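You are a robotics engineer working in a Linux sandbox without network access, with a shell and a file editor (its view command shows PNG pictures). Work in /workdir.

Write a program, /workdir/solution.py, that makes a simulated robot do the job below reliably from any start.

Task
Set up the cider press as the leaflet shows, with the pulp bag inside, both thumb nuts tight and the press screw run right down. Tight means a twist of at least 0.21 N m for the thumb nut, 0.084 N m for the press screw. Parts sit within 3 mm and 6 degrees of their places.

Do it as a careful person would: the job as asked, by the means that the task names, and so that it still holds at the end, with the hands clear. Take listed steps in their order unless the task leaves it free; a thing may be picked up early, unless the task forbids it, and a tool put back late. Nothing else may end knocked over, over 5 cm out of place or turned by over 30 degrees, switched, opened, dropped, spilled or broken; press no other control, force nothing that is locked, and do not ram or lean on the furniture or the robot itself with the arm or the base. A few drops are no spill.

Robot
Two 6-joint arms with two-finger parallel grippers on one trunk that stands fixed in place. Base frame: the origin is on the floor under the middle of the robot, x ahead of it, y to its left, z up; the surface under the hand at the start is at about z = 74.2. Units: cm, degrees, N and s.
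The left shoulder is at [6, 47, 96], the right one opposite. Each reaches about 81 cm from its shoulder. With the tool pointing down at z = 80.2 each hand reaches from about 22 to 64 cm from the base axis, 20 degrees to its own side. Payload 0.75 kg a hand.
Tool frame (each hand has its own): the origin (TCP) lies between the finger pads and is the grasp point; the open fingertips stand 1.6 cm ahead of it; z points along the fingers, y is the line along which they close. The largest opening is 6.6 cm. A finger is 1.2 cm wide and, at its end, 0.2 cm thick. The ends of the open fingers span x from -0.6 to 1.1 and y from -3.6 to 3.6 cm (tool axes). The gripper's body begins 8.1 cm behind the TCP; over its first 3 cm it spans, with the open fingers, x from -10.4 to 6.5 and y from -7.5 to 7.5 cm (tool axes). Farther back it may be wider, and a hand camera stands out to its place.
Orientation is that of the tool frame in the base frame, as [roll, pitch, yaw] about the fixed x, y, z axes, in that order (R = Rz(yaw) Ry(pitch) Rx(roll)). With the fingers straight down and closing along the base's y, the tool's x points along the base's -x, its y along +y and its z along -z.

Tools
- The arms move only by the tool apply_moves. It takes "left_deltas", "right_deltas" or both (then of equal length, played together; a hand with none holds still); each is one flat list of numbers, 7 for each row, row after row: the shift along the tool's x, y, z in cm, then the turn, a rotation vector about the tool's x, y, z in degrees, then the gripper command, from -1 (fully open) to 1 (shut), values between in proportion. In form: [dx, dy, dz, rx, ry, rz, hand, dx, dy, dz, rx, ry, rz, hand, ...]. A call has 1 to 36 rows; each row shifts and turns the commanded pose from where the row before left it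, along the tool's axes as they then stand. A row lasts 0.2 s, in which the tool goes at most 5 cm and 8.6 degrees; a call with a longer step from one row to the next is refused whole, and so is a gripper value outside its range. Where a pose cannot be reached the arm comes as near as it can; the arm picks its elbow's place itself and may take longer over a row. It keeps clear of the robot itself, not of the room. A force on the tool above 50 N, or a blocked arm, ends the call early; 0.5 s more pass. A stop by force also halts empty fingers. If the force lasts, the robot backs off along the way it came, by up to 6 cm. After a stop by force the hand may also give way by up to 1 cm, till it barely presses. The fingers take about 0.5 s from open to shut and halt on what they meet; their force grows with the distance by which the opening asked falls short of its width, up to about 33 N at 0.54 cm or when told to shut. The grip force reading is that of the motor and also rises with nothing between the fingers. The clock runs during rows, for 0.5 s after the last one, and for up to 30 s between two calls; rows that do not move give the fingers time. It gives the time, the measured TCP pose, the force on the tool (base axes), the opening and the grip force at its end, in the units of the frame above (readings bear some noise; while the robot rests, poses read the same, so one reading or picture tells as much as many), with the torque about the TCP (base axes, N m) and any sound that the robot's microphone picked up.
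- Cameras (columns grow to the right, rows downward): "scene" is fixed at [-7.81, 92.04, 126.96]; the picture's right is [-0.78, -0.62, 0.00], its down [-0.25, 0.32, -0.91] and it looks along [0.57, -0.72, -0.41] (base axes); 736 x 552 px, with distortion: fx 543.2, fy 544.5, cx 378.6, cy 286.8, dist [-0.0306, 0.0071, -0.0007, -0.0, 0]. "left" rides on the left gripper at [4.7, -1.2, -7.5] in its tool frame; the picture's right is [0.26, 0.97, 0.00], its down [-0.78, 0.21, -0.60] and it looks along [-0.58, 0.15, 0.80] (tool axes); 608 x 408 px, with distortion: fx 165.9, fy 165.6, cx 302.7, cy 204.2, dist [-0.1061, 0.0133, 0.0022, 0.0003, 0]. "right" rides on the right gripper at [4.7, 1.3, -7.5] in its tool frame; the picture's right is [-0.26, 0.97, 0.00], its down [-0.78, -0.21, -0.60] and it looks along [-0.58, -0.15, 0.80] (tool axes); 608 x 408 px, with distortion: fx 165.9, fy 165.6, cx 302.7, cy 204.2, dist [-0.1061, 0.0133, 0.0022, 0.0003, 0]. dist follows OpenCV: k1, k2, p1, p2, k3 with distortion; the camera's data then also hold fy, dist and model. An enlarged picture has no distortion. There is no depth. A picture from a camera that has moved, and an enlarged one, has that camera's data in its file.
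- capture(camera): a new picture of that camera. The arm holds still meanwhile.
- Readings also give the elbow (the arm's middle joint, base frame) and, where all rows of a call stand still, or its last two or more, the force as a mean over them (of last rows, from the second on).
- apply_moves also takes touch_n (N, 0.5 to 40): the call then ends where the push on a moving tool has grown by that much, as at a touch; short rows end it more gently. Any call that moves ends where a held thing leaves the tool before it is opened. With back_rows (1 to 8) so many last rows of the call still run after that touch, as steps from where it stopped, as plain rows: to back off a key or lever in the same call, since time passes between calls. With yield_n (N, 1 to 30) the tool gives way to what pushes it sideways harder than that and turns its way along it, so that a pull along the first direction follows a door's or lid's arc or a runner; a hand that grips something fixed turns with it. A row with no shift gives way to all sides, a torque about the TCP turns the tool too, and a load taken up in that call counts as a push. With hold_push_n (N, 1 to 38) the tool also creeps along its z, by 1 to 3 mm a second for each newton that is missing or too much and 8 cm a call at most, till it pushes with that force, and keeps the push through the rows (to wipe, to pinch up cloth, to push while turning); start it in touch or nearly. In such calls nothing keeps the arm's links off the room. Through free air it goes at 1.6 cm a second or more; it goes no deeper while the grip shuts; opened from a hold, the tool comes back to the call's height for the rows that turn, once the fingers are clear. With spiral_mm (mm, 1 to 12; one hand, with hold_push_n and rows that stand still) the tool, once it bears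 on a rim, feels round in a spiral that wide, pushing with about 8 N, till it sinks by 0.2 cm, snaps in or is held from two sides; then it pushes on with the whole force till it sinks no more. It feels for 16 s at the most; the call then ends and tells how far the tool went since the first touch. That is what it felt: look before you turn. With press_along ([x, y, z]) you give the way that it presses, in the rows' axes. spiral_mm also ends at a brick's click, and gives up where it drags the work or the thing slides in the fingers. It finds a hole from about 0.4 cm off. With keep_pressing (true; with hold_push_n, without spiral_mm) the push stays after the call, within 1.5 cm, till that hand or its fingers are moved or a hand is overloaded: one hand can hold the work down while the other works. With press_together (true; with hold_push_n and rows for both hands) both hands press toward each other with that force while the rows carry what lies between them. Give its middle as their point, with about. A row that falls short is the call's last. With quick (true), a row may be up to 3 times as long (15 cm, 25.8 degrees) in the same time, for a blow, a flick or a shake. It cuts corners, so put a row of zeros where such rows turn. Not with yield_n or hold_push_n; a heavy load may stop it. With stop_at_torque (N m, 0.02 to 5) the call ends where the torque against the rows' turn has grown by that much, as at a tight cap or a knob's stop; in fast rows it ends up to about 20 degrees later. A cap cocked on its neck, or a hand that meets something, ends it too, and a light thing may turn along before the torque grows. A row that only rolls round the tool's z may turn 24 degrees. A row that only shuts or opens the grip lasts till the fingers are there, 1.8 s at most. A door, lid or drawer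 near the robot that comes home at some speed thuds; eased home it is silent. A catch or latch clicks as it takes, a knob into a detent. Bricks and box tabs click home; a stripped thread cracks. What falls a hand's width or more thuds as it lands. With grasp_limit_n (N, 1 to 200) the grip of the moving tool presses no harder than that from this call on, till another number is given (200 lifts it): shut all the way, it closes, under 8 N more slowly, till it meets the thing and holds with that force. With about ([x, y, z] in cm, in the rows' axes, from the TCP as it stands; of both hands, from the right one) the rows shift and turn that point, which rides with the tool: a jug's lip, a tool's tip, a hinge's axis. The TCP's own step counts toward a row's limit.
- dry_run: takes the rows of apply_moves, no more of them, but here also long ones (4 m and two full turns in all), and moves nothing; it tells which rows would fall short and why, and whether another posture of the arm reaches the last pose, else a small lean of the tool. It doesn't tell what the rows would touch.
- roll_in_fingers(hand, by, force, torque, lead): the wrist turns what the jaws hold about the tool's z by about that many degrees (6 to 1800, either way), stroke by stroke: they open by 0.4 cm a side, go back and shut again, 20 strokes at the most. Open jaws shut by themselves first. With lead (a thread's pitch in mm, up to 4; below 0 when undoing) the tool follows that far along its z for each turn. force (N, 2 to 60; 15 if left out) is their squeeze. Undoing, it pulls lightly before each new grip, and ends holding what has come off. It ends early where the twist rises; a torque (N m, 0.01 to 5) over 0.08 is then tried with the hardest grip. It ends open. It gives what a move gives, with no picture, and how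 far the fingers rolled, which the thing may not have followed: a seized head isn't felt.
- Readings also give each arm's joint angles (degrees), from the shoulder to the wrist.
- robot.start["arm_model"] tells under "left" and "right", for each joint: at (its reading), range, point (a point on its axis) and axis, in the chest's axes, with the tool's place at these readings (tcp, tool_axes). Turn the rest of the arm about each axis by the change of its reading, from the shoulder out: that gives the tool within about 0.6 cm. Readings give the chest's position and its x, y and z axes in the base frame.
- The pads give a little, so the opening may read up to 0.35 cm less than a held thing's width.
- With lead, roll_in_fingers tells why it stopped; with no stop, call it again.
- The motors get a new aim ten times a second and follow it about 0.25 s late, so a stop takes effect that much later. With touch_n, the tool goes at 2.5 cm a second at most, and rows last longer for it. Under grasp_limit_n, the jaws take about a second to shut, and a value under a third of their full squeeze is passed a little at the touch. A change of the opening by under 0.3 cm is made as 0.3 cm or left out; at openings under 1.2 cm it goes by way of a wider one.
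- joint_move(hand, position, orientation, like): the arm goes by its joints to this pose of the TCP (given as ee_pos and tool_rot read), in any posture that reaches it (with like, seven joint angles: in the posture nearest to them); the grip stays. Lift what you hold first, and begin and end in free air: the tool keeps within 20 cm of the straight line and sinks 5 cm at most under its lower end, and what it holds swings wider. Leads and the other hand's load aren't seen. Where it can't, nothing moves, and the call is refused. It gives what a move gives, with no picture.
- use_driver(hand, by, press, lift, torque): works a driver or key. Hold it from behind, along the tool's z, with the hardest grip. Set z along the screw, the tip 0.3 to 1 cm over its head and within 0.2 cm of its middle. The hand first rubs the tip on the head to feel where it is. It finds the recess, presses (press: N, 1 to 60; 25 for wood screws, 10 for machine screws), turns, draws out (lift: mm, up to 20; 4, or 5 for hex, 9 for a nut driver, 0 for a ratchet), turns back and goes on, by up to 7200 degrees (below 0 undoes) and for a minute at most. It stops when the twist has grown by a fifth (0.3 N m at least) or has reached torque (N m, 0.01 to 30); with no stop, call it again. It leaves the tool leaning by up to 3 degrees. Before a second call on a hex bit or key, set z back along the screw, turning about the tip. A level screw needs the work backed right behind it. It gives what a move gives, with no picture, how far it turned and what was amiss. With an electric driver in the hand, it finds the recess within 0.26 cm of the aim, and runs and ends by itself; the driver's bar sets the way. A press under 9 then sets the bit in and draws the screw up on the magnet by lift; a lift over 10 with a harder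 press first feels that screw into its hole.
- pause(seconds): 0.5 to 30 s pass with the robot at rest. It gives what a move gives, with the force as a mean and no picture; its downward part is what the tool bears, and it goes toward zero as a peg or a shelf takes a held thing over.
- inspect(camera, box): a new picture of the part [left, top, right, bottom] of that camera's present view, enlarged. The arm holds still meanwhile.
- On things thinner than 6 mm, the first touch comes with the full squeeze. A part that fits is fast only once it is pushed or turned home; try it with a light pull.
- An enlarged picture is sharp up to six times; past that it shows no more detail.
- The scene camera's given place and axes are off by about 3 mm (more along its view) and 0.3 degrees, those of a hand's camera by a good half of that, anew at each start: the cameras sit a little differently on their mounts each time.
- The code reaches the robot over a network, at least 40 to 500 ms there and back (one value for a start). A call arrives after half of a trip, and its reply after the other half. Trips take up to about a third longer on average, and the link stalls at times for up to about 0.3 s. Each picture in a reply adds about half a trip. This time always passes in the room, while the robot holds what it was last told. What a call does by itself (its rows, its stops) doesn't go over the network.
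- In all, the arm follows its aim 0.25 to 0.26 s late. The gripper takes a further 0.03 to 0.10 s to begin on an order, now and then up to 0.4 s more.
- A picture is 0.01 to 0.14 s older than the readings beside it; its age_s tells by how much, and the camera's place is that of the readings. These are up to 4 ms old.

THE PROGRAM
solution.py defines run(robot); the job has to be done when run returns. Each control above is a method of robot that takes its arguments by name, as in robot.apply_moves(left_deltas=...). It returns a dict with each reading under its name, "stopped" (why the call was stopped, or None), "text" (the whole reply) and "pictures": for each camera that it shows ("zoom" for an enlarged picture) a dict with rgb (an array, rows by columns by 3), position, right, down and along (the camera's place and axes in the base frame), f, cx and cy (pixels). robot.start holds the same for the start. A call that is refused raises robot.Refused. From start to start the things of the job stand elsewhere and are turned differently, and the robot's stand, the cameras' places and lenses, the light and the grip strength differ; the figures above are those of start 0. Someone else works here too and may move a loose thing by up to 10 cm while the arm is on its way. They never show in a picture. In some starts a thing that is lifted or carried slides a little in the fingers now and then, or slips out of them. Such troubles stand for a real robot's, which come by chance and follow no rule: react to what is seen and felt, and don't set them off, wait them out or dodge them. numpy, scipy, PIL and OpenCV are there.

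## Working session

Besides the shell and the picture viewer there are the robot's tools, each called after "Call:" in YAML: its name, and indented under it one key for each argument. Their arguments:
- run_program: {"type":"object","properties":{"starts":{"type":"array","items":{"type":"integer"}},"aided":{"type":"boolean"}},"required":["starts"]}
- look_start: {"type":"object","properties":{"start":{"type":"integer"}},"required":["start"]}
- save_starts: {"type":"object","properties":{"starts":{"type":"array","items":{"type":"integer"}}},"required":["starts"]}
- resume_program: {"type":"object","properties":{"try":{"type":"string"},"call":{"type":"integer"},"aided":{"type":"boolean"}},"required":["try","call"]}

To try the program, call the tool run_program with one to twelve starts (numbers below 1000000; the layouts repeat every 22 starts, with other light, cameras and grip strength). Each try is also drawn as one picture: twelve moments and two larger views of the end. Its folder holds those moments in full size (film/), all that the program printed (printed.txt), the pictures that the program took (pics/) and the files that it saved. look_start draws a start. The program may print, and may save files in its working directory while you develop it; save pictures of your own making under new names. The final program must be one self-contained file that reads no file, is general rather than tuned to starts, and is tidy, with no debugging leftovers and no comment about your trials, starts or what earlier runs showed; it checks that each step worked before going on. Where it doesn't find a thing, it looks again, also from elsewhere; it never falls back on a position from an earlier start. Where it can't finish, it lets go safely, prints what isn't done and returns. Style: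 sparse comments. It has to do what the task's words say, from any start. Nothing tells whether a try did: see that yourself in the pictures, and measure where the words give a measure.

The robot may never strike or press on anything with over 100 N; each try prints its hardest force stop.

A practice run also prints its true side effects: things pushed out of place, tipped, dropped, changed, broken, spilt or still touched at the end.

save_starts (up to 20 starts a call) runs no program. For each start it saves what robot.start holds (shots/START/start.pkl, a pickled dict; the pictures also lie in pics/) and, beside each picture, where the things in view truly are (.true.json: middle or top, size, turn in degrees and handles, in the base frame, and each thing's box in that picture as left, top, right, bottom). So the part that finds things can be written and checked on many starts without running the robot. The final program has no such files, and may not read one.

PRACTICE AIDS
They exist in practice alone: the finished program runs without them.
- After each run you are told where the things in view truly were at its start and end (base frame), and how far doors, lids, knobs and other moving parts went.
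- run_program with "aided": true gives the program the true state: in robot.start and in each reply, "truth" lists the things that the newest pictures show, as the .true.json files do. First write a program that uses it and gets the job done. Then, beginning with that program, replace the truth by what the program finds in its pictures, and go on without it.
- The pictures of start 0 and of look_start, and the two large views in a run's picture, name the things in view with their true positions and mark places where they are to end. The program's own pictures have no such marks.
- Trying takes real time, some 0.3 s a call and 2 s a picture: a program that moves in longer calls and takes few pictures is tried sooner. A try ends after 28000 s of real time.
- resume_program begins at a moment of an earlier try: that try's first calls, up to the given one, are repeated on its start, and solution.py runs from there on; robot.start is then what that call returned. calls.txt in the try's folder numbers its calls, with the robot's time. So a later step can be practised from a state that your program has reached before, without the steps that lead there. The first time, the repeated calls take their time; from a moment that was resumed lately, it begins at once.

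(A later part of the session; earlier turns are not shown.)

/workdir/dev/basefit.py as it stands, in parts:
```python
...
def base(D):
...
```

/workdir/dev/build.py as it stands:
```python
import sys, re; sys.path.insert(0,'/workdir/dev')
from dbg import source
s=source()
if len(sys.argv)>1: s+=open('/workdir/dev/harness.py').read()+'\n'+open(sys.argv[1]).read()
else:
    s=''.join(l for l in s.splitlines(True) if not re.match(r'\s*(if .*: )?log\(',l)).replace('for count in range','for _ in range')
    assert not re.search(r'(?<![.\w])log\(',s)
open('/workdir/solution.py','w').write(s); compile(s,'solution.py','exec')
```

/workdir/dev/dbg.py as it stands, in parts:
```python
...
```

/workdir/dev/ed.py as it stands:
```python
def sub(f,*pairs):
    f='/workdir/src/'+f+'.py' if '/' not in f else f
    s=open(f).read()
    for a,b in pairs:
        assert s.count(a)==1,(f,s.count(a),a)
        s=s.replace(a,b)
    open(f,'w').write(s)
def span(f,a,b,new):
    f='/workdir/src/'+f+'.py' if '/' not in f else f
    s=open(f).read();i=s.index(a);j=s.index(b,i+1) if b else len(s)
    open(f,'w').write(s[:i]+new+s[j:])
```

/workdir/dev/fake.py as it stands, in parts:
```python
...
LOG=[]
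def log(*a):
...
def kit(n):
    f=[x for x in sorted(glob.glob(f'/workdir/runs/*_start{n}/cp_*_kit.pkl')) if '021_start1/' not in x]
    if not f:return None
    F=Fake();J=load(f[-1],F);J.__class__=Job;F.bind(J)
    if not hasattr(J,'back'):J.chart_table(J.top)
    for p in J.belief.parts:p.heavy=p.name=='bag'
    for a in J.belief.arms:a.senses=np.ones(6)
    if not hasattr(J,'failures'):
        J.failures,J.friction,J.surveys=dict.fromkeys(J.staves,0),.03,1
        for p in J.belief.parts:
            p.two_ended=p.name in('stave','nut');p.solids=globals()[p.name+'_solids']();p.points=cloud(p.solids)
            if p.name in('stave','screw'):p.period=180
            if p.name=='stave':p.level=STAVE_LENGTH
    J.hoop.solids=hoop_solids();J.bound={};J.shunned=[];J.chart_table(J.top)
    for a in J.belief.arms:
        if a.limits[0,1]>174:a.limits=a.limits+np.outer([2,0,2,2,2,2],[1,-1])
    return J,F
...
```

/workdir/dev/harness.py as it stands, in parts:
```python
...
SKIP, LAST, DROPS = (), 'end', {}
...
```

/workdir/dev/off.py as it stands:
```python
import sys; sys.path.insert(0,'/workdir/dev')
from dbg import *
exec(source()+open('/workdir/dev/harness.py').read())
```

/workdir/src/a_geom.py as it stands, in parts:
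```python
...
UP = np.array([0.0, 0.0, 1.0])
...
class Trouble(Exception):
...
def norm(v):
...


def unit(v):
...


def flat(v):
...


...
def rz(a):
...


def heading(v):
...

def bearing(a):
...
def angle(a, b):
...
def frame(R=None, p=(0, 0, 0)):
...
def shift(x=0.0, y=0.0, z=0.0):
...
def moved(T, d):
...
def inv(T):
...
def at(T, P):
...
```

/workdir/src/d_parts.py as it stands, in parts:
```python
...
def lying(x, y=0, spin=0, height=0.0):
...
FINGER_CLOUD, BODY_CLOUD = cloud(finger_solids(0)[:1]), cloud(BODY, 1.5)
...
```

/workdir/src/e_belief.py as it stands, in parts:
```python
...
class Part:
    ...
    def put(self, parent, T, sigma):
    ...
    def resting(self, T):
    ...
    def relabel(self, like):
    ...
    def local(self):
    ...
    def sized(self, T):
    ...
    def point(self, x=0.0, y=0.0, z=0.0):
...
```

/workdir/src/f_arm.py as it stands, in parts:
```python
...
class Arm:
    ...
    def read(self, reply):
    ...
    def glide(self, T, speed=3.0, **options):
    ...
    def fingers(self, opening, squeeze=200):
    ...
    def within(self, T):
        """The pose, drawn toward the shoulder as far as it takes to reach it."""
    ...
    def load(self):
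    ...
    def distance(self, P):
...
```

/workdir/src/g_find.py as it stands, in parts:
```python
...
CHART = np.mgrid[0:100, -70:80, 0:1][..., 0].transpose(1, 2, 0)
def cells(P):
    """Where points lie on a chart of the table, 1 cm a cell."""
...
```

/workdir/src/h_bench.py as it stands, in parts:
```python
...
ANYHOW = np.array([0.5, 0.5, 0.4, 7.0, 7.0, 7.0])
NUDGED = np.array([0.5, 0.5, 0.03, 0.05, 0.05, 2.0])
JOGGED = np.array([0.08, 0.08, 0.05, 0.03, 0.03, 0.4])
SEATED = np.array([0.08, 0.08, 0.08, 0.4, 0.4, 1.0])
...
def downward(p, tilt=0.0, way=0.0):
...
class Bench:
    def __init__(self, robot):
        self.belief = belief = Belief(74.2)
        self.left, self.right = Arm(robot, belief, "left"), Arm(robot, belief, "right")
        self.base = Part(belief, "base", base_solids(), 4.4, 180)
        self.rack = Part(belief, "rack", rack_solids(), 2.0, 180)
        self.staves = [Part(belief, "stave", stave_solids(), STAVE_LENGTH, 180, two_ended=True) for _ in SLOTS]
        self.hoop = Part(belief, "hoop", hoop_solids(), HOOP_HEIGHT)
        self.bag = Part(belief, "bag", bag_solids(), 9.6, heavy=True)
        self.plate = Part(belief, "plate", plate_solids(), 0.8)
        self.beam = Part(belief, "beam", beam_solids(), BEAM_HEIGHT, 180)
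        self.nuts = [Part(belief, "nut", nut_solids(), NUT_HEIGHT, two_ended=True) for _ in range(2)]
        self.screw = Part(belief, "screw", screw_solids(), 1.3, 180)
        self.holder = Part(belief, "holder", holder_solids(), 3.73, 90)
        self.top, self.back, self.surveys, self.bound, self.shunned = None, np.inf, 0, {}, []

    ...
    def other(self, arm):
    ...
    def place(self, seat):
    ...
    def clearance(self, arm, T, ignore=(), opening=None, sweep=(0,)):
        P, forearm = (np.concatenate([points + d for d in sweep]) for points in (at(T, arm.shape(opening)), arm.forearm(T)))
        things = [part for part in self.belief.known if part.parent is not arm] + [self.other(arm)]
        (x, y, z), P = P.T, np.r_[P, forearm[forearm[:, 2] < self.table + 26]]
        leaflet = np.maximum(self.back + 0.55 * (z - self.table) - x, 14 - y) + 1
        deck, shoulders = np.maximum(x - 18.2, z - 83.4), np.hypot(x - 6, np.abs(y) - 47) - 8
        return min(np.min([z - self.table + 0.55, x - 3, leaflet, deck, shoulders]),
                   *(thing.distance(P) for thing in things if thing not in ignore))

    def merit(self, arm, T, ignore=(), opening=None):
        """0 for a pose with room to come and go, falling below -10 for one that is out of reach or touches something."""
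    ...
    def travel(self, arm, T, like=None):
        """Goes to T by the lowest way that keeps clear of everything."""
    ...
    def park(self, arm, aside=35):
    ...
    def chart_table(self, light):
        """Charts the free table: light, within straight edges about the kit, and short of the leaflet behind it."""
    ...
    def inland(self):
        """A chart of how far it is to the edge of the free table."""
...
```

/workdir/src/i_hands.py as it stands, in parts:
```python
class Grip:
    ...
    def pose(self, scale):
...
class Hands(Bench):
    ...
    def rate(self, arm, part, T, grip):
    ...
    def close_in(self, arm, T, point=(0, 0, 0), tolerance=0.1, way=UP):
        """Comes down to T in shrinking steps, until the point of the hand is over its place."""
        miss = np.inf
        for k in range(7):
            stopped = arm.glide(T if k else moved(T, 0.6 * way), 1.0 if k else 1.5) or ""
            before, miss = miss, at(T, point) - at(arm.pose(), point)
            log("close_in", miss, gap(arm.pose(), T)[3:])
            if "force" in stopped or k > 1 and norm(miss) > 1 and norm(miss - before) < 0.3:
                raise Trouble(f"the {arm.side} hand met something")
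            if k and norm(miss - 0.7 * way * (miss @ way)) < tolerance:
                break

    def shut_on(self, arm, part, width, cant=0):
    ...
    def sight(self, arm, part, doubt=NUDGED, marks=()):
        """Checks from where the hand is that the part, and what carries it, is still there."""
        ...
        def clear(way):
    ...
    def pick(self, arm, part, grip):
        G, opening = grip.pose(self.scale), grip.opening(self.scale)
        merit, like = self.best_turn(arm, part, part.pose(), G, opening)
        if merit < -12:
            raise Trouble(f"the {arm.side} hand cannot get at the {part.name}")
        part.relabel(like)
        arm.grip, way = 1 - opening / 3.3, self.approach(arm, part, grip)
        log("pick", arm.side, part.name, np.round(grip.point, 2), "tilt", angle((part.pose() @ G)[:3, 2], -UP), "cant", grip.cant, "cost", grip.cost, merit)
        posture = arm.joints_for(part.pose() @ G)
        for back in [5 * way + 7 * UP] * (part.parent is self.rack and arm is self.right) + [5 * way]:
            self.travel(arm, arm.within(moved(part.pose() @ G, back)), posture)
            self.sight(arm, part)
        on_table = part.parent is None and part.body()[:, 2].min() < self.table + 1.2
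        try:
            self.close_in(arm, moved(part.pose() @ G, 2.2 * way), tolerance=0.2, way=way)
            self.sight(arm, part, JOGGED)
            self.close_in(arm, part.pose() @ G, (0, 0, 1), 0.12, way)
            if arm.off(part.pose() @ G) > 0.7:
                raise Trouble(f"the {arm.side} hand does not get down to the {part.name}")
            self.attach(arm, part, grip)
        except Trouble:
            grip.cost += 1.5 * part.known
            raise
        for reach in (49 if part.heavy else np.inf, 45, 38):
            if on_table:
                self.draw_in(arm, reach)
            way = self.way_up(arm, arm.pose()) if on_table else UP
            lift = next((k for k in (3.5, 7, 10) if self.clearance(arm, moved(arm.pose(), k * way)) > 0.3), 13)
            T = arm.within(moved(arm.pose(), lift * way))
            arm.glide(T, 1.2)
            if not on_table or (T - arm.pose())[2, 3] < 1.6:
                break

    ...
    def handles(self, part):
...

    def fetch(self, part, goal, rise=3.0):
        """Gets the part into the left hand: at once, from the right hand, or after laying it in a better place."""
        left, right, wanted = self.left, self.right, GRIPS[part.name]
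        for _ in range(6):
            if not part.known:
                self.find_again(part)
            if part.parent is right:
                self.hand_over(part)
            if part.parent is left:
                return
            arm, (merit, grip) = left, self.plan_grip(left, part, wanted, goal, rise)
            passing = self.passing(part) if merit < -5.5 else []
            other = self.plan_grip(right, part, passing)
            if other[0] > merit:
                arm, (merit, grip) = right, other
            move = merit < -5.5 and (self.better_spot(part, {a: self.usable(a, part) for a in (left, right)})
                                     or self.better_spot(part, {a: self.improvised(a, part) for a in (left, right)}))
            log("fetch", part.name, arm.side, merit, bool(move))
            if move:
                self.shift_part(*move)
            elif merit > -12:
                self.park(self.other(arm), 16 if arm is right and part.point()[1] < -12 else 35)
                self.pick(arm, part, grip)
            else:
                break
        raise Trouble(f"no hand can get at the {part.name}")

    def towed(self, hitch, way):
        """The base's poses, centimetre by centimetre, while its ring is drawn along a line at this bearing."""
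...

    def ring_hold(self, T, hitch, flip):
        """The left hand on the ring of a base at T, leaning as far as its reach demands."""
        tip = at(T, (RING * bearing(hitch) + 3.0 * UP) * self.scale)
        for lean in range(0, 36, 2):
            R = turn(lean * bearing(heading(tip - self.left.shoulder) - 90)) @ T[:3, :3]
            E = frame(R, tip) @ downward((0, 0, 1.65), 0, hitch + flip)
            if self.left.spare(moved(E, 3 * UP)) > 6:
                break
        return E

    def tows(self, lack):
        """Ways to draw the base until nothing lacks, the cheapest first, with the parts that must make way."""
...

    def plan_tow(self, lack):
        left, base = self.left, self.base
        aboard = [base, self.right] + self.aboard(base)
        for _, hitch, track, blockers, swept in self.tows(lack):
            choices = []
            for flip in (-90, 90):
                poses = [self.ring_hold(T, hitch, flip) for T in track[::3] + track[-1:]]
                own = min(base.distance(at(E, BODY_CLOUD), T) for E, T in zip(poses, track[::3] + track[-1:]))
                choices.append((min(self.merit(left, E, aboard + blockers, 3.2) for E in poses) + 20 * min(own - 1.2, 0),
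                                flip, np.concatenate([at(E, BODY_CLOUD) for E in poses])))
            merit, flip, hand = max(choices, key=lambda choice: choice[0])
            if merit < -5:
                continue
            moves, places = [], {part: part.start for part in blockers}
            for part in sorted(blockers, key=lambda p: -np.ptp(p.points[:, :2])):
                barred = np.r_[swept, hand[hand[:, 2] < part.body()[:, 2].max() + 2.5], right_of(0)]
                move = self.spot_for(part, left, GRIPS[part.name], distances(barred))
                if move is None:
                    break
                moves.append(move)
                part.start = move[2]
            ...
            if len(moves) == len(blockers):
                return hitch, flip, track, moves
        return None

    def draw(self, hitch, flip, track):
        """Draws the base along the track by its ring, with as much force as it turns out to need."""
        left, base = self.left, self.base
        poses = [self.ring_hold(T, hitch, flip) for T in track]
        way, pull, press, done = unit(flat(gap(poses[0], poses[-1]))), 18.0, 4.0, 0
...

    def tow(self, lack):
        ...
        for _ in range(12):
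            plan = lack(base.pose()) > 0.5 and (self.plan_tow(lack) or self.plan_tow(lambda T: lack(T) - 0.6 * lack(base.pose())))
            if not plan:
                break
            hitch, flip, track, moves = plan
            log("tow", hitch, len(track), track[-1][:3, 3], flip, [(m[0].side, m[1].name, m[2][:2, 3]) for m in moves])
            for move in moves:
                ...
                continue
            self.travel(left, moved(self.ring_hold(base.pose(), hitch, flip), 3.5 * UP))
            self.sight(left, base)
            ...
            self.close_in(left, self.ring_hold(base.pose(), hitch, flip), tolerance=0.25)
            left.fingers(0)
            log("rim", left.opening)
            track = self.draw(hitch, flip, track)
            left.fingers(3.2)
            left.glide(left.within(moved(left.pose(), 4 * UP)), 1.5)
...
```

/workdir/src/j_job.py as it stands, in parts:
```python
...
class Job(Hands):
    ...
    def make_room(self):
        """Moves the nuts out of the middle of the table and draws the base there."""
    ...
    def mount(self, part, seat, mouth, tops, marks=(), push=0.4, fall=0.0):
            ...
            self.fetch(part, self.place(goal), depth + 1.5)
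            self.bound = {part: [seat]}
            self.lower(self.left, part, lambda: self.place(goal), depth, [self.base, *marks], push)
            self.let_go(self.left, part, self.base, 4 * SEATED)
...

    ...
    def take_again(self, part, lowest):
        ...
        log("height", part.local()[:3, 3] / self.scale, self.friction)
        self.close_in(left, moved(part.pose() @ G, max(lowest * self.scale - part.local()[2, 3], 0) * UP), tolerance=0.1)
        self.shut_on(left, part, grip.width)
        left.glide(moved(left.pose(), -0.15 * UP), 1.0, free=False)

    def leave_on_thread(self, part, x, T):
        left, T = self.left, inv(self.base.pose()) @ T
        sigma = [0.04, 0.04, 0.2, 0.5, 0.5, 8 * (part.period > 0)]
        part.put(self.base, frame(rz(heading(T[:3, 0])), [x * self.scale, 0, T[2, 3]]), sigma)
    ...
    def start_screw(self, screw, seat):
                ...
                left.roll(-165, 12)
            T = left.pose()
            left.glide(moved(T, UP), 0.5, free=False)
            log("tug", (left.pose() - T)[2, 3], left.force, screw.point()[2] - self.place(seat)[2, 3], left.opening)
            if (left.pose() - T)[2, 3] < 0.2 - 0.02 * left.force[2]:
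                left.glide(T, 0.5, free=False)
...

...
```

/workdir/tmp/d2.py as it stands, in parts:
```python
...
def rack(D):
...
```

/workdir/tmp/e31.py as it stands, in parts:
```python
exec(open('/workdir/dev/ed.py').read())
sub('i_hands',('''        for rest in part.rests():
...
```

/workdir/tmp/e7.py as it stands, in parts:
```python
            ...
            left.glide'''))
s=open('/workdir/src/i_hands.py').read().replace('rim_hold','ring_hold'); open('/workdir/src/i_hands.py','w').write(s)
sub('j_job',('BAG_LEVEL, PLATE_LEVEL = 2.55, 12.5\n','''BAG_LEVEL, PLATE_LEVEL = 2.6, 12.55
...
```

View /workdir/tmp/a.png

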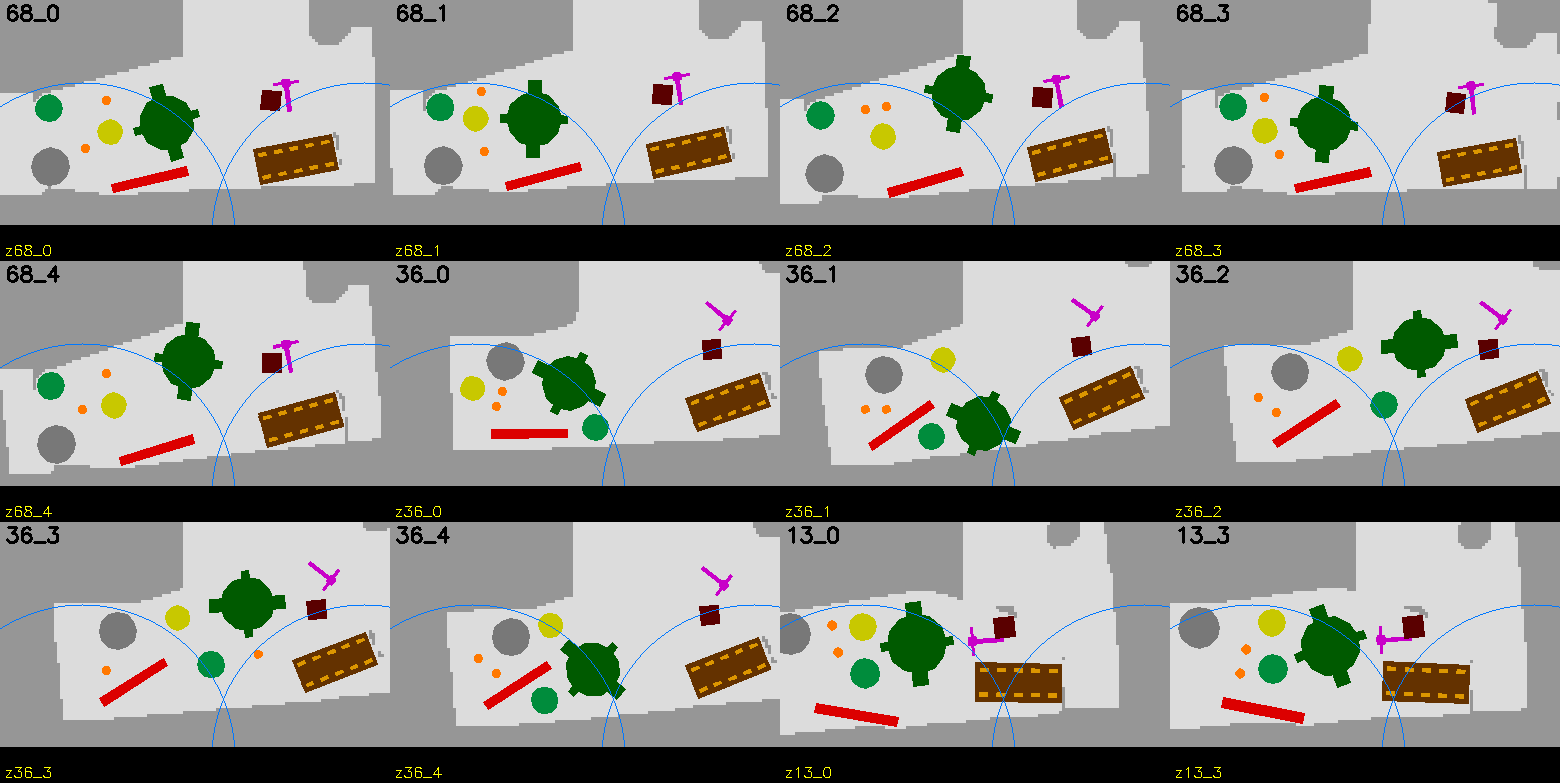

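```bash
cd /workdir; export OMP_NUM_THREADS=1 OPENBLAS_NUM_THREADS=1; cat >> dev/fake.py <<'E'
def fuzz(n,seed,k=3):
    R=np.random.default_rng(100*n+seed);J,F=kit(n);LOG.clear()
    a=R.uniform(-k,k);d=np.r_[R.uniform(-k,k,2),0];M=frame(rz(a),d)
    for p in J.belief.parts:
        if p.parent is None and p.known:p.start=M@p.local();J.belief.x[p.slot]=0
    J.top=np.ascontiguousarray(J.top[cells(at(inv(M),CHART.reshape(-1,3)))].reshape(100,150));J.chart_table(J.top)
    return J,F
E
cat > tmp/t6.py <<'E'
exec(open('/workdir/dev/fake.py').read())
for n,seed in ((68,2),(68,4),(36,2)):
    J,F=fuzz(n,seed)
    try:J.make_room()
    except Trouble as e:print(n,seed,e)
    self=J;left,base=J.left,J.base;aboard=[base,J.right]
    for lack in (J.lack,lambda T:J.lack(T)-.6*J.lack(base.pose())):
      T=J.tows(lack);print(len(T))
      for c,hitch,track,blockers,swept in T[:14]:
        ch=[]
        for flip in(-90,90):
            poses=[self.ring_hold(T,hitch,flip) for T in track[::3]+track[-1:]]
            own=min(base.distance(at(E,BODY_CLOUD),T) for E,T in zip(poses,track[::3]+track[-1:]))
            ch.append((round(min(self.merit(left,E,aboard+blockers,3.2) for E in poses)),round(own,1),round(angle(poses[0][:3,2],-UP))))
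        print('  %.1f'%c,hitch,len(track),[b.name for b in blockers],np.array(ch).tolist())
E
python3 tmp/t6.py
```

```text
68 2 the base does not come within reach
12
  1.6 -54 13 [] [[-9.0, 1.9, 0.0], [-1.0, 0.0, 0.0]]
  1.8 -54 13 [] [[-9.0, 1.9, 0.0], [-1.0, 0.0, 0.0]]
  2.0 -54 12 [] [[-9.0, 1.9, 0.0], [-1.0, 0.0, 0.0]]
  3.4 -54 14 ['bag'] [[-9.0, 1.9, 0.0], [-1.0, 0.0, 0.0]]
  3.5 -54 13 ['bag'] [[-9.0, 1.9, 0.0], [-1.0, 0.0, 0.0]]
  3.8 -54 13 ['bag'] [[-9.0, 1.9, 0.0], [-1.0, 0.0, 0.0]]
  4.0 -54 12 ['bag'] [[-9.0, 1.9, 0.0], [-1.0, 0.0, 0.0]]
  4.1 -54 17 ['bag', 'nut'] [[-9.0, 1.9, 0.0], [-1.0, 0.0, 0.0]]
  4.2 -90 14 ['bag'] [[-81.0, 2.0, 0.0], [-14.0, 2.0, 0.0]]
  4.2 -54 16 ['bag', 'nut'] [[-9.0, 1.9, 0.0], [-1.0, 0.0, 0.0]]
  6.1 -54 20 ['bag', 'nut', 'nut'] [[-9.0, 1.9, 0.0], [-1.0, 0.0, 0.0]]
  7.4 -54 25 ['bag', 'nut', 'nut'] [[-9.0, 1.9, 0.0], [-2.0, 0.0, 0.0]]
19
  0.7 -54 8 [] [[-9.0, 1.9, 0.0], [-1.0, 0.0, 0.0]]
  0.8 -54 8 [] [[-9.0, 1.9, 0.0], [-1.0, 0.0, 0.0]]
  0.9 -54 7 [] [[-9.0, 1.9, 0.0], [-1.0, 0.0, 0.0]]
  1.1 -54 9 [] [[-9.0, 1.9, 0.0], [-1.0, 0.0, 0.0]]
  1.1 -54 7 [] [[-9.0, 1.9, 0.0], [-1.0, 0.0, 0.0]]
  1.3 -54 6 [] [[-9.0, 1.9, 0.0], [-1.0, 0.0, 0.0]]
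  1.6 -54 6 [] [[-9.0, 1.9, 0.0], [-1.0, 0.0, 0.0]]
  2.0 -90 7 [] [[-81.0, 2.0, 0.0], [-14.0, 2.0, 0.0]]
  2.1 -54 11 [] [[-9.0, 1.9, 0.0], [-1.0, 0.0, 0.0]]
  2.7 -54 8 ['bag'] [[-9.0, 1.9, 0.0], [-1.0, 0.0, 0.0]]
  2.8 -54 8 ['bag'] [[-9.0, 1.9, 0.0], [-1.0, 0.0, 0.0]]
  2.9 -54 7 ['bag'] [[-9.0, 1.9, 0.0], [-1.0, 0.0, 0.0]]
  3.1 -54 9 ['bag'] [[-9.0, 1.9, 0.0], [-1.0, 0.0, 0.0]]
  3.1 -54 7 ['bag'] [[-9.0, 1.9, 0.0], [-1.0, 0.0, 0.0]]
68 4 the base does not come within reach
11
  1.7 -54 12 [] [[-28.0, 1.9, 0.0], [-1.0, 0.0, 0.0]]
  2.0 -54 12 [] [[-28.0, 1.9, 0.0], [-1.0, 0.0, 0.0]]
  3.2 -54 15 ['bag'] [[-28.0, 1.9, 0.0], [-1.0, 0.0, 0.0]]
  3.4 -54 14 ['bag'] [[-28.0, 1.9, 0.0], [-1.0, 0.0, 0.0]]
  3.5 -54 13 ['bag'] [[-28.0, 1.9, 0.0], [-1.0, 0.0, 0.0]]
  3.7 -54 12 ['bag'] [[-28.0, 1.9, 0.0], [-1.0, 0.0, 0.0]]
  4.0 -54 12 ['bag'] [[-28.0, 1.9, 0.0], [-1.0, 0.0, 0.0]]
  4.0 -54 16 ['bag', 'nut'] [[-28.0, 1.9, 0.0], [-1.0, 0.0, 0.0]]
  4.2 -90 13 ['bag'] [[-83.0, 2.0, 0.0], [-32.0, 2.0, 0.0]]
  5.0 -54 19 ['bag', 'nut'] [[-28.0, 1.9, 0.0], [-1.0, 0.0, 0.0]]
  6.1 -54 22 ['bag', 'nut'] [[-28.0, 1.9, 0.0], [-1.0, 0.0, 0.0]]
21
  0.8 -54 8 [] [[-28.0, 1.9, 0.0], [-1.0, 0.0, 0.0]]
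  0.9 -54 7 [] [[-28.0, 1.9, 0.0], [-1.0, 0.0, 0.0]]
  1.0 -54 7 [] [[-28.0, 1.9, 0.0], [-1.0, 0.0, 0.0]]
  1.2 -54 6 [] [[-28.0, 1.9, 0.0], [-1.0, 0.0, 0.0]]
  1.3 -54 9 [] [[-28.0, 1.9, 0.0], [-1.0, 0.0, 0.0]]
  1.3 -54 6 [] [[-28.0, 1.9, 0.0], [-1.0, 0.0, 0.0]]
  1.6 -54 6 [] [[-28.0, 1.9, 0.0], [-1.0, 0.0, 0.0]]
  2.0 -54 10 [] [[-28.0, 1.9, 0.0], [-1.0, 0.0, 0.0]]
  2.2 -90 7 [] [[-83.0, 2.0, 0.0], [-32.0, 2.0, 0.0]]
  2.8 -54 12 [] [[-38.0, 1.9, 0.0], [-1.0, 0.0, 0.0]]
  2.8 -54 8 ['bag'] [[-28.0, 1.9, 0.0], [-1.0, 0.0, 0.0]]
  2.9 -54 7 ['bag'] [[-28.0, 1.9, 0.0], [-1.0, 0.0, 0.0]]
  3.0 -54 7 ['bag'] [[-28.0, 1.9, 0.0], [-1.0, 0.0, 0.0]]
  3.2 -54 6 ['bag'] [[-28.0, 1.9, 0.0], [-1.0, 0.0, 0.0]]
36 2 the base does not come within reach
7
  7.9 -126 29 ['bag', 'plate', 'beam'] [[-2.0, -0.3, 32.0], [-2.0, 0.7, 32.0]]
  8.1 -126 28 ['bag', 'plate', 'beam'] [[-2.0, -0.3, 32.0], [-2.0, 0.9, 32.0]]
  8.1 -126 31 ['bag', 'plate', 'beam'] [[-2.0, -0.2, 32.0], [-2.0, 0.6, 32.0]]
  8.6 -90 28 ['bag', 'plate', 'beam'] [[-101.0, 1.9, 34.0], [-101.0, 1.9, 34.0]]
  9.7 -126 34 ['bag', 'plate', 'beam'] [[-2.0, -0.1, 32.0], [-2.0, 0.4, 32.0]]
  9.7 -90 31 ['bag', 'plate', 'beam'] [[-101.0, 1.9, 34.0], [-101.0, 1.9, 34.0]]
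  10.6 -126 29 ['hoop', 'bag', 'plate', 'beam'] [[-2.0, -0.4, 32.0], [-2.0, 0.9, 32.0]]
22
  2.8 -126 16 ['plate'] [[-2.0, -0.2, 32.0], [-2.0, 0.1, 32.0]]
  3.1 -90 17 ['plate'] [[-101.0, 1.9, 34.0], [-101.0, 1.9, 34.0]]
  3.1 -90 21 ['plate'] [[-101.0, 1.9, 34.0], [-101.0, 1.9, 34.0]]
  3.1 -90 14 ['plate'] [[-101.0, 1.9, 34.0], [-101.0, 1.9, 34.0]]
  3.2 -126 19 ['plate'] [[-2.0, -0.4, 32.0], [-2.0, -0.1, 32.0]]
  3.6 -126 22 ['plate'] [[-2.0, -0.5, 32.0], [-2.0, -0.3, 32.0]]
  4.4 -126 15 ['bag', 'plate'] [[-2.0, -0.1, 32.0], [-2.0, 0.4, 32.0]]
  4.5 -126 13 ['bag', 'plate'] [[-2.0, -0.2, 32.0], [-2.0, 0.6, 32.0]]
  4.8 -126 16 ['plate', 'bag'] [[-2.0, -0.2, 32.0], [-2.0, 0.1, 32.0]]
  4.8 -126 13 ['bag', 'plate'] [[-2.0, -0.3, 32.0], [-2.0, 0.7, 32.0]]
  5.0 -126 12 ['bag', 'plate'] [[-2.0, -0.3, 32.0], [-2.0, 0.9, 32.0]]
  5.1 -90 17 ['plate', 'bag'] [[-101.0, 1.9, 34.0], [-101.0, 1.9, 34.0]]
  5.1 -90 21 ['plate', 'bag'] [[-101.0, 1.9, 34.0], [-101.0, 1.9, 34.0]]
  5.1 -90 14 ['plate', 'bag'] [[-101.0, 1.9, 34.0], [-101.0, 1.9, 34.0]]
```

```bash
cd /workdir; export OMP_NUM_THREADS=1 OPENBLAS_NUM_THREADS=1; cat src/a_geom.py | head -110; cat > tmp/e32.py <<'E'
exec(open('/workdir/dev/ed.py').read())
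sub('j_job',('''            T = left.pose()
            left.glide(moved(T, UP), 0.5, free=False)
''','''            left.fingers(0)
            T = left.pose()
            left.glide(moved(T, UP), 0.5, free=False)
'''),('0.2 - 0.02 * left.force[2]','0.2 - 0.06 * left.force[2]'),
('''            self.bound = {part: [seat]}
            self.park''','''            self.bound = {part: [seat @ frame(rz(a)) for a in range(0, part.period or 1, 20)]}
            self.park'''),
('''        self.close_in(left, moved(part.pose() @ G, max(lowest * self.scale - part.local()[2, 3], 0) * UP), tolerance=0.1)
        self.shut_on(left, part, grip.width)
''','''        try:
            self.close_in(left, moved(part.pose() @ G, max(lowest * self.scale - part.local()[2, 3], 0) * UP), tolerance=0.1)
            self.shut_on(left, part, grip.width)
        except Trouble:
            part.known = False
            raise
'''))
sub('h_bench',('''        return min(np.min([z - self.table + 0.55, x - 3, leaflet, deck, shoulders]),
''','''        lost = [part.distance(P, self.place(seat)) for part, seats in self.bound.items() if not part.known for seat in seats[::2]]
        return min(np.min([z - self.table + 0.55, x - 3, leaflet, deck, shoulders]), *lost,
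'''),
('''JOGGED =''','''STRAYED = np.array([0.5, 0.5, 0.3, 3.0, 3.0, 3.0])
JOGGED ='''),
('''self.top, self.back, self.surveys, self.bound, self.shunned = None, np.inf, 0, {}, []''','''self.top, self.back, self.surveys, self.misses, self.bound, self.shunned = None, np.inf, 0, 0, {}, []'''))
sub('i_hands',('''            if k and norm(miss - 0.7 * way * (miss @ way)) < tolerance:''','''            if k and (norm(miss - 0.7 * way * (miss @ way)) < tolerance or arm.force @ way > 22 and norm(miss) < 0.7):'''),
('''        part.relabel(like)
        arm.grip, way''','''        stray = part.parent is None and (part is self.screw or not part.resting(part.start))
        part.relabel(like)
        arm.grip, way'''),
('''            self.sight(arm, part)
        on_table''','''            self.sight(arm, part, STRAYED if stray else NUDGED)
        on_table'''),
('''            grip.cost += 1.5 * part.known
            raise
''','''            grip.cost += 1.5 * part.known
            self.misses += 1
            raise
        self.misses = 0
'''),
('''    def fetch(self''','''    def behind(self, part, way):
        """The better arm, and its pose, with shut fingers just behind the part and square to it; or None."""
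        middle = part.body().mean(0)
        line = moved(shift(*middle), min(part.body()[:, 2].min() + 1.5 - middle[2], 0) * UP)[:3, 3] - np.outer(np.arange(16, 0, -0.1), way)
        tip = next((p for p in line if part.distance([p]) < 1.1), line[0])
        poses = [downward(tip, tilt, heading(way) + a) @ shift(-0.2, 0, -1.65) for tilt in (0, 25, 45) for a in (90, 270, 0, 180)]
        choices = [(self.merit(arm, T, self.belief.arms, 0) - T[2, 2], arm, T) for arm in self.belief.arms for T in poses
                   if part.distance([tip + 0.6 * way]) < 0.62]
        merit, *choice = max(choices, key=lambda choice: choice[0], default=[-np.inf])
        return merit > -8 and choice

    def plan_push(self, part):
        """An arm, its pose behind the part and the shortest free slide that brings the part to where a hand can grip it."""
        body, others, grips = part.body() + 0.3 * UP, [p for p in self.belief.known if p is not part], self.handles(part)
        along, wedged = heading(np.linalg.eigh(np.cov(body.T))[1][:, -1]), min(0, *(p.distance(body) for p in others))
        ways = [(way, *start) for way in map(bearing, along + np.arange(0, 360, 15)) for start in [self.behind(part, way)] if start]
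        for k in range(1, 21):
            ways = [(way, arm, T) for way, arm, T in ways if min(p.distance(body + k * way) for p in others) > wedged - 0.15
                    and self.merit(arm, moved(T, (k + 1) * way), [part, *self.belief.arms], 0) > -8
                    and self.inland()[cells(body.mean(0) + k * way)] >= min(5, self.inland()[cells(body.mean(0))])]
            for way, arm, T in ways if k % 3 == 0 else ():
                if any(self.rate(arm, part, moved(part.pose(), k * way), grip) > -6 for grip in grips):
                    return arm, T, (k + 1) * way
        return None

    def push(self, part):
        """Slides a part out of a tight place with the shut fingers; tells whether there was a way."""
        plan, self.misses = part.parent is None and self.plan_push(part), 0
        log("push", part.name, plan and plan[2])
        if plan:
            arm, T, slide = plan
            self.park(self.other(arm))
            arm.fingers(0)
            self.travel(arm, arm.within(moved(T, 4 * UP)))
            self.close_in(arm, moved(T, 2 * UP), tolerance=0.2)
            self.close_in(arm, T, (0, 0, 1.65), 0.12)
            arm.glide(moved(T, slide), 0.5, free=False, touch_n=18)
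            part.put(None, moved(part.local(), slide), ANYHOW)
            part.known = False
            arm.glide(arm.within(moved(arm.pose(), 5 * UP - unit(slide))), 1.5)
        return bool(plan)

    def fetch(self'''),
('''            move = merit < -5.5 and''','''            if merit < -5.5 and self.misses > 1 and self.push(part):
                continue
            move = merit < -5.5 and'''),
('''            else:
                break
        raise Trouble(f"no hand''','''            elif not self.push(part):
                break
        raise Trouble(f"no hand'''),
('def ring_hold(self, T, hitch, flip):','def ring_hold(self, T, hitch, flip, tilt):'),
('downward((0, 0, 1.65), 0, hitch + flip)','downward((0, 0, 0), tilt, hitch + flip) @ shift(z=-1.65)'),
('def plan_tow(self, lack):','def plan_tow(self, lack, tilts):'),
('''            for flip in (-90, 90):
                poses = [self.ring_hold(T, hitch, flip) for''','''            for hold in product([hitch], (-90, 90), tilts):
                poses = [self.ring_hold(T, *hold) for'''),
('''                                flip, np.concatenate''','''                                hold, np.concatenate'''),
('merit, flip, hand = max','merit, hold, hand = max'),
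('return hitch, flip, track, moves','return hold, track, moves'),
('def draw(self, hitch, flip, track):','def draw(self, hold, track):'),
('poses = [self.ring_hold(T, hitch, flip) for T in track]','poses = [self.ring_hold(T, *hold) for T in track]'),
('''            plan = lack(base.pose()) > 0.5 and (self.plan_tow(lack) or self.plan_tow(lambda T: lack(T) - 0.6 * lack(base.pose())))
''','''            plans = (self.plan_tow(lambda T: lack(T) - share * lack(base.pose()), tilts)
                     for tilts in ((0,), (-15, 15)) for share in (0, 0.6))
            plan = lack(base.pose()) > 0.5 and next(filter(None, plans), None)
'''),
('hitch, flip, track, moves = plan','hold, track, moves = plan'),
('log("tow", hitch, len(track), track[-1][:3, 3], flip,','log("tow", hold, len(track), track[-1][:3, 3],'),
('track = self.draw(hitch, flip, track)','track = self.draw(hold, track)'))
f='/workdir/src/i_hands.py';s=open(f).read().replace('self.ring_hold(base.pose(), hitch, flip)','self.ring_hold(base.pose(), *hold)');open(f,'w').write(s)
E
python3 tmp/e32.py; cat > tmp/t6.py <<'E'
exec(open('/workdir/dev/fake.py').read())
for f in ('029_start91/mh_0666','029_start91/mh_0690','029_start91/mh_0452'):
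    J=load('/workdir/runs/'+f+'.pkl');p=[s for s in J.staves if s.parent is None][0];t=time.time();r=J.plan_push(p)
    print(p.body().mean(0),r and (r[0].side,r[1][:3,3],r[1][:3,2],r[2]),time.time()-t)
E
sed -i 's/J.bound={};/J.bound={};J.misses=0;/' dev/fake.py; python3 tmp/t6.py
```

```text
"""Sets up the cider press.

Models of the parts are fitted to the hand cameras' pictures, which also calibrates the arms. The left hand draws
the base within reach and fits the parts in the leaflet's order; the right hand passes it what lies on its side.
Each step is checked, and begun again after a mishap."""
from itertools import product

import cv2
import numpy as np
from scipy.cluster.vq import kmeans2, vq
from scipy.linalg import block_diag, eigvalsh
from scipy.spatial import ConvexHull
from scipy.spatial.transform import Rotation

UP = np.array([0.0, 0.0, 1.0])
RAD = np.pi / 180
RANDOM = np.random.default_rng(0)


class Trouble(Exception):
    pass


class Dropped(Trouble):
    pass


class Unseen(Trouble):
    pass


# ---------------------------------------------------------------- geometry (cm, degrees)

def norm(v):
    return float(np.linalg.norm(v))


def unit(v):
    v = np.asarray(v, float)
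    return v / max(norm(v), 1e-12)


def flat(v):
    return np.array([v[0], v[1], 0.0])


def turn(v):
    return cv2.Rodrigues(np.asarray(v, float) * RAD)[0]


def turn_of(R):
    return Rotation.from_matrix(R).as_rotvec() / RAD


def rz(a):
    return turn([0, 0, a])


def heading(v):
    return float(np.arctan2(v[1], v[0]) / RAD)


def bearing(a):
    return np.array([np.cos(a * RAD), np.sin(a * RAD), 0.0])


def wrap(a, period=360):
    return (a + period / 2) % period - period / 2


def angle(a, b):
    return float(np.arccos(np.clip(unit(a) @ unit(b), -1, 1)) / RAD)


def frame(R=None, p=(0, 0, 0)):
    T = np.eye(4)
    if R is not None:
        T[:3, :3] = R
    T[:3, 3] = p
    return T


def shift(x=0.0, y=0.0, z=0.0):
    return frame(None, (x, y, z))


def moved(T, d):
    return frame(T[:3, :3], T[:3, 3] + d)


def inv(T):
    return frame(T[:3, :3].T, -T[:3, :3].T @ T[:3, 3])


def at(T, P):
    return np.asarray(P, float) @ T[:3, :3].T + T[:3, 3]


def nudge(T, d):
    return frame(turn(d[3:]) @ T[:3, :3], T[:3, 3] + d[:3])


def gap(A, B):
    return np.r_[B[:3, 3] - A[:3, 3], turn_of(B[:3, :3] @ A[:3, :3].T)]


def upright(R):
    u, _, vt = np.linalg.svd(R)
    return u @ vt
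[ 33.79 -43.93  76.51] None 0.7647078037261963
[ 33.59 -43.99  76.61] None 1.7569143772125244
[ 33.29 -43.78  76.65] None 1.3031489849090576
```

```bash
cd /workdir; export OMP_NUM_THREADS=1 OPENBLAS_NUM_THREADS=1; sed -n '/^class Solid/,$p' src/b_solid.py | grep -n "def distance" -A8; cat > tmp/t6.py <<'E'
exec(open('/workdir/dev/fake.py').read())
for f in ('029_start91/mh_0666','029_start91/mh_0690','029_start91/mh_0452'):
    J=load('/workdir/runs/'+f+'.pkl');p=[s for s in J.staves if s.parent is None][0];t=time.time()
    body=p.body()+.3*UP;along=heading(np.linalg.eigh(np.cov(body.T))[1][:, -1])
    print(at(inv(J.rack.pose()),p.point()),at(inv(J.rack.pose()),p.point(z=11.55)),J.rack.distance(body),along,J.inland()[cells(body.mean(0))])
    for a in along+np.arange(0,360,15):
        s=J.behind(p,bearing(a))
        if s:print(round(a),s[1][:3,3],[(round(J.rack.distance(body+k*bearing(a)),1).item(),round(J.merit(s[0],moved(s[1],(k+1)*bearing(a)),[p,*J.belief.arms],0)),round(J.inland()[cells(body.mean(0)+k*bearing(a))])) for k in (0,1,2,3,4,6)])
E
python3 tmp/t6.py
```

```text
21:    def distance(self, P):
22-        outside = self.beyond(at(self.back, P))
23-        return np.maximum(outside, -self.holes[0].distance(P)) if self.holes else outside
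24-
25-
26-def plane_span(N, b, eye, D):
27-    rate = D @ N.T
28-    rate[np.abs(rate) < 1e-9] = 1e-9
29-    t = (b - N @ eye) / rate
[-13.92  -1.41   1.32] [-2.12 -1.5   1.41] -0.13369537387865504 -93.09539319993121 7.0
-93 [ 34.16 -37.14  78.16] [(-0.1, -6, 7), (-0.1, -7, 6), (-0.1, -7, 5), (-0.1, -7, 4), (-0.1, -8, 3), (-0.1, -8, 1)]
-78 [ 32.58 -37.23  78.16] [(-0.1, -6, 7), (-0.3, -6, 6), (-0.6, -6, 5), (-0.8, -7, 4), (-0.8, -7, 3), (-0.8, -14, 1)]
-33 [ 31.61 -42.51  78.16] [(-0.1, -8, 7), (-0.8, -8, 7), (-0.8, -16, 6), (-0.8, -26, 5), (-0.8, -28, 5), (-0.0, -25, 4)]
-18 [ 31.48 -42.96  78.16] [(-0.1, -8, 7), (-0.8, -8, 7), (-0.6, -16, 6), (-0.8, -25, 6), (-0.8, -28, 6), (-0.0, -17, 4)]
-3 [ 31.4  -43.6   78.16] [(-0.1, -8, 7), (-0.8, -8, 7), (-0.6, -16, 7), (-0.8, -25, 7), (-0.7, -28, 7), (0.0, -8, 6)]
12 [ 31.54 -44.4   78.16] [(-0.1, -8, 7), (-0.8, -8, 7), (-0.6, -17, 7), (-0.8, -28, 8), (-0.7, -28, 8), (-0.0, -15, 7)]
27 [ 31.47 -45.1   78.16] [(-0.1, -8, 7), (-0.8, -8, 8), (-0.7, -16, 8), (-0.8, -26, 8), (-0.8, -28, 9), (0.0, -23, 9)]
42 [ 31.41 -46.07  78.16] [(-0.1, -9, 7), (-0.8, -8, 8), (-0.8, -8, 8), (-0.7, -17, 9), (-0.8, -26, 10), (-0.7, -29, 11)]
87 [ 33.6  -51.23  78.16] [(-0.1, -10, 7), (-0.1, -10, 8), (-0.1, -10, 9), (-0.1, -10, 10), (-0.1, -10, 11), (-0.2, -10, 12)]
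[-13.97  -1.34   1.14] [-2.17 -1.55  1.38] -0.1496276521695893 -94.18548912223706 7.0
-94 [ 34.09 -37.2   78.26] [(-0.1, -4, 7), (-0.1, -5, 6), (-0.1, -5, 5), (-0.1, -6, 4), (-0.1, -6, 3), (-0.0, -7, 1)]
-34 [ 31.56 -42.36  78.26] [(-0.1, -6, 7), (-0.6, -6, 6), (-0.7, -14, 6), (-0.7, -23, 5), (-0.7, -29, 5), (0.0, -24, 4)]
-19 [ 31.49 -43.04  78.26] [(-0.1, -6, 7), (-0.6, -6, 7), (-0.7, -14, 6), (-0.7, -26, 6), (-0.7, -29, 6), (0.0, -15, 4)]
-4 [ 31.32 -43.62  78.26] [(-0.1, -7, 7), (-0.7, -7, 7), (-0.7, -15, 7), (-0.7, -23, 7), (-0.7, -29, 7), (-0.0, -8, 6)]
11 [ 31.37 -44.61  78.26] [(-0.1, -7, 7), (-0.7, -7, 7), (-0.7, -15, 7), (-0.7, -26, 8), (-0.7, -29, 8), (-0.1, -14, 7)]
26 [ 31.43 -45.03  78.26] [(-0.1, -6, 7), (-0.6, -6, 7), (-0.7, -14, 8), (-0.7, -27, 8), (-0.7, -28, 9), (-0.1, -22, 9)]
86 [ 33.26 -51.28  78.26] [(-0.1, -8, 7), (-0.2, -8, 8), (-0.2, -7, 9), (-0.2, -7, 10), (-0.2, -7, 11), (-0.3, -7, 12)]
[-13.3   -0.01   2.1 ] [-1.54 -0.8   1.67] 0.4026376602880639 -94.92033564540806 7.0
-20 [ 31.01 -42.74  78.3 ] [(0.4, -2, 7), (-0.3, -2, 7), (-0.7, -2, 7), (-0.8, -12, 6), (-0.7, -22, 6), (-0.5, -26, 4)]
-5 [ 30.92 -43.38  78.3 ] [(0.4, -2, 7), (-0.4, -2, 7), (-0.8, -2, 7), (-0.8, -12, 7), (-0.7, -23, 7), (-0.3, -16, 6)]
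85 [ 32.86 -51.07  78.3 ] [(0.4, -2, 7), (0.4, -2, 8), (0.4, -2, 9), (0.4, -2, 10), (0.3, -2, 11), (0.2, -18, 12)]
```

```bash
cd /workdir; export OMP_NUM_THREADS=1 OPENBLAS_NUM_THREADS=1; cat > tmp/e33.py <<'E'
exec(open('/workdir/dev/ed.py').read())
span('i_hands','    def behind(self','    def push(self','''    def pusher(self, part, way):
        """The better arm and its pose, a little too high, with the shut fingers squarely behind the part; or None."""
        middle = part.body().mean(0)
        line = flat(middle) + min(part.body()[:, 2].min() + 1.5, middle[2]) * UP - np.outer(np.arange(16, 0, -0.1), way)
        tip = next((p for p in line if part.distance([p]) < 1.1), line[0])
        poses = [downward(tip + 0.4 * UP, tilt, heading(way) + a) @ shift(-0.2, 0, -1.65)
                 for tilt in (0, 25, 45) for a in (90, 270, 0, 180) if part.distance([tip + 0.6 * way]) < 0.62]
        choices = [(self.merit(arm, T, self.belief.arms, 0) - T[2, 2], arm, T) for arm in self.belief.arms for T in poses]
        merit, *choice = max(choices, key=lambda choice: choice[0], default=[-np.inf])
        return choice if merit > -6 else None

    def plan_push(self, part):
        """An arm, its pose behind the part and the shortest free slide that brings the part to where a hand can grip it."""
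        body, others, grips = part.body() + 0.3 * UP, [p for p in self.belief.known if p is not part], self.handles(part)
        along, wedged = heading(np.linalg.eigh(np.cov(body.T))[1][:, -1]), min(0, *(p.distance(body) for p in others))
        ways = [(way, *start) for way in map(bearing, along + np.arange(0, 360, 15)) if (start := self.pusher(part, way))]
        edge, middle = self.inland(), body.mean(0)
        for k in range(1, 21):
            ways = [(way, arm, T) for way, arm, T in ways if edge[cells(middle + k * way)] >= min(4, edge[cells(middle)])
                    and min(p.distance(body + k * way) for p in others) > wedged - 0.25
                    and self.merit(arm, moved(T, (k + 1) * way), [part, *self.belief.arms], 0) > -8]
            for way, arm, T in ways if k % 2 == 0 else ():
                if any(self.rate(arm, part, moved(part.pose(), k * way + 0.2 * UP), grip) > -5 for grip in grips):
                    return arm, moved(T, -0.35 * UP), (k + 1.3) * way
        return None

''')
E
python3 tmp/e33.py; cat > tmp/t6.py <<'E'
exec(open('/workdir/dev/fake.py').read())
for f in ('029_start91/mh_0666','029_start91/mh_0690','029_start91/mh_0452'):
    J=load('/workdir/runs/'+f+'.pkl');p=[s for s in J.staves if s.parent is None][0];t=time.time();r=J.plan_push(p)
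    print(p.body().mean(0),r and (r[0].side,r[1][:3,3],r[1][:3,2],r[2]),time.time()-t)
for x in (-6,-3,0):
  for y in (-1.37,1.37):
    p.put(None,J.rack.local()@J.rack.sized(shift(x,y,1.51))@frame(rz(90))@lying(90),ANYHOW);t=time.time();r=J.plan_push(p)
    print(x,y,p.body().mean(0),r and (r[0].side,r[1][:3,3],r[1][:3,2],r[2]),time.time()-t)
E
python3 tmp/t6.py; ls runs/029_start91/cp_* | tail -3;  ls runs/029_start60/{cp,mh}_* | tail -11; cat dev/resume.txt
```

```text
[ 33.79 -43.93  76.51] ('right', array([ 34.14, -37.54,  78.21]), array([-0., -0., -1.]), array([-0.18, -3.3 ,  0.  ])) 1.244802474975586
[ 33.59 -43.99  76.61] ('right', array([ 34.04, -37.92,  78.24]), array([ 0.03,  0.42, -0.91]), array([-0.24, -3.29,  0.  ])) 1.1173467636108398
[ 33.29 -43.78  76.65] None 2.0118167400360107
-6 -1.37 [ 34.41 -36.61  76.3 ] None 2.0482230186462402
-6 1.37 [ 31.62 -36.55  76.3 ] None 2.0209834575653076
-3 -1.37 [ 34.48 -33.55  76.29] None 0.8239028453826904
-3 1.37 [ 31.68 -33.48  76.29] None 1.5045192241668701
0 -1.37 [ 34.55 -30.48  76.28] None 0.8773694038391113
0 1.37 [ 31.75 -30.42  76.28] None 0.8738875389099121
runs/029_start91/cp_0612_s7.pkl
runs/029_start91/cp_0651_s8.pkl
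runs/029_start91/cp_0693_fail.pkl
runs/029_start60/cp_0769_nut0.pkl
runs/029_start60/cp_0878_nut1.pkl
runs/029_start60/cp_0989_fail.pkl
runs/029_start60/mh_0918.pkl
runs/029_start60/mh_0925.pkl
runs/029_start60/mh_0949.pkl
runs/029_start60/mh_0957.pkl
runs/029_start60/mh_0965.pkl
runs/029_start60/mh_0973.pkl
runs/029_start60/mh_0981.pkl
runs/029_start60/mh_0989.pkl
/workdir/runs/023_start10/cp_1094_nut1.pkl
```

```bash
cd /workdir; export OMP_NUM_THREADS=1 OPENBLAS_NUM_THREADS=1; cat > tmp/t7.py <<'E'
exec(open('/workdir/dev/fake.py').read())
J=load('/workdir/runs/029_start91/mh_0690.pkl');p=[s for s in J.staves if s.parent is None][0]
for x in (-9,-6,-3,0):
  for y in (-1.37,1.37):
    p.put(None,J.rack.local()@J.rack.sized(shift(x,y,1.51))@frame(rz(90))@lying(90),ANYHOW);t=time.time();r=J.plan_push(p)
    print(x,y,p.body().mean(0),r and (r[0].side,r[1][:3,3],r[1][:3,2],r[2]),time.time()-t)
E
python3 tmp/t7.py
```

```text
-9 -1.37 [ 33.93 -39.22  76.63] ('right', array([ 34.28, -32.12,  78.25]), array([-0.02, -0.42, -0.91]), array([-0.45, -9.29,  0.  ])) 4.85358452796936
-9 1.37 [ 31.14 -39.08  76.62] ('right', array([ 31.66, -32.5 ,  78.32]), array([ 0., -0., -1.]), array([-0.45, -9.29,  0.  ])) 5.149190664291382
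-6 -1.37 [ 34.09 -36.16  76.58] ('right', array([ 34.43, -29.06,  78.21]), array([-0.02, -0.42, -0.91]), array([ -0.55, -11.29,   0.  ])) 6.238510608673096
-6 1.37 [ 31.29 -36.02  76.57] ('right', array([ 31.81, -29.44,  78.27]), array([ 0., -0., -1.]), array([ -0.55, -11.29,   0.  ])) 6.1027867794036865
-3 -1.37 [ 34.25 -33.1   76.53] ('right', array([ 33.91, -40.19,  78.23]), array([ 0.,  0., -1.]), array([0.45, 9.29, 0.  ])) 5.621940612792969
-3 1.37 [ 31.45 -32.96  76.52] ('right', array([ 31.08, -40.76,  78.15]), array([ 0.02,  0.42, -0.91]), array([0.45, 9.29, 0.  ])) 6.26683783531189
0 -1.37 [ 34.41 -30.04  76.48] ('right', array([ 34.06, -37.13,  78.18]), array([ 0.,  0., -1.]), array([0.26, 5.29, 0.  ])) 3.469067335128784
0 1.37 [ 31.61 -29.9   76.48] ('right', array([ 31.27, -36.99,  78.18]), array([ 0.,  0., -1.]), array([0.26, 5.29, 0.  ])) 3.1707727909088135
```

```bash
cd /workdir; cat > dev/m_r.py <<'E'
TRIES=6;LAST='s9'
def PATCH(J): J.misses=0
E
echo "/workdir/runs/029_start91/cp_0693_fail.pkl s9" > dev/resume.txt; python3 dev/build.py dev/m_r.py; tail -2 runs/029_start91/calls.txt | cut -c1-100
```

```text
692 1321.4 s apply_moves
693 1321.5 s inspect
```

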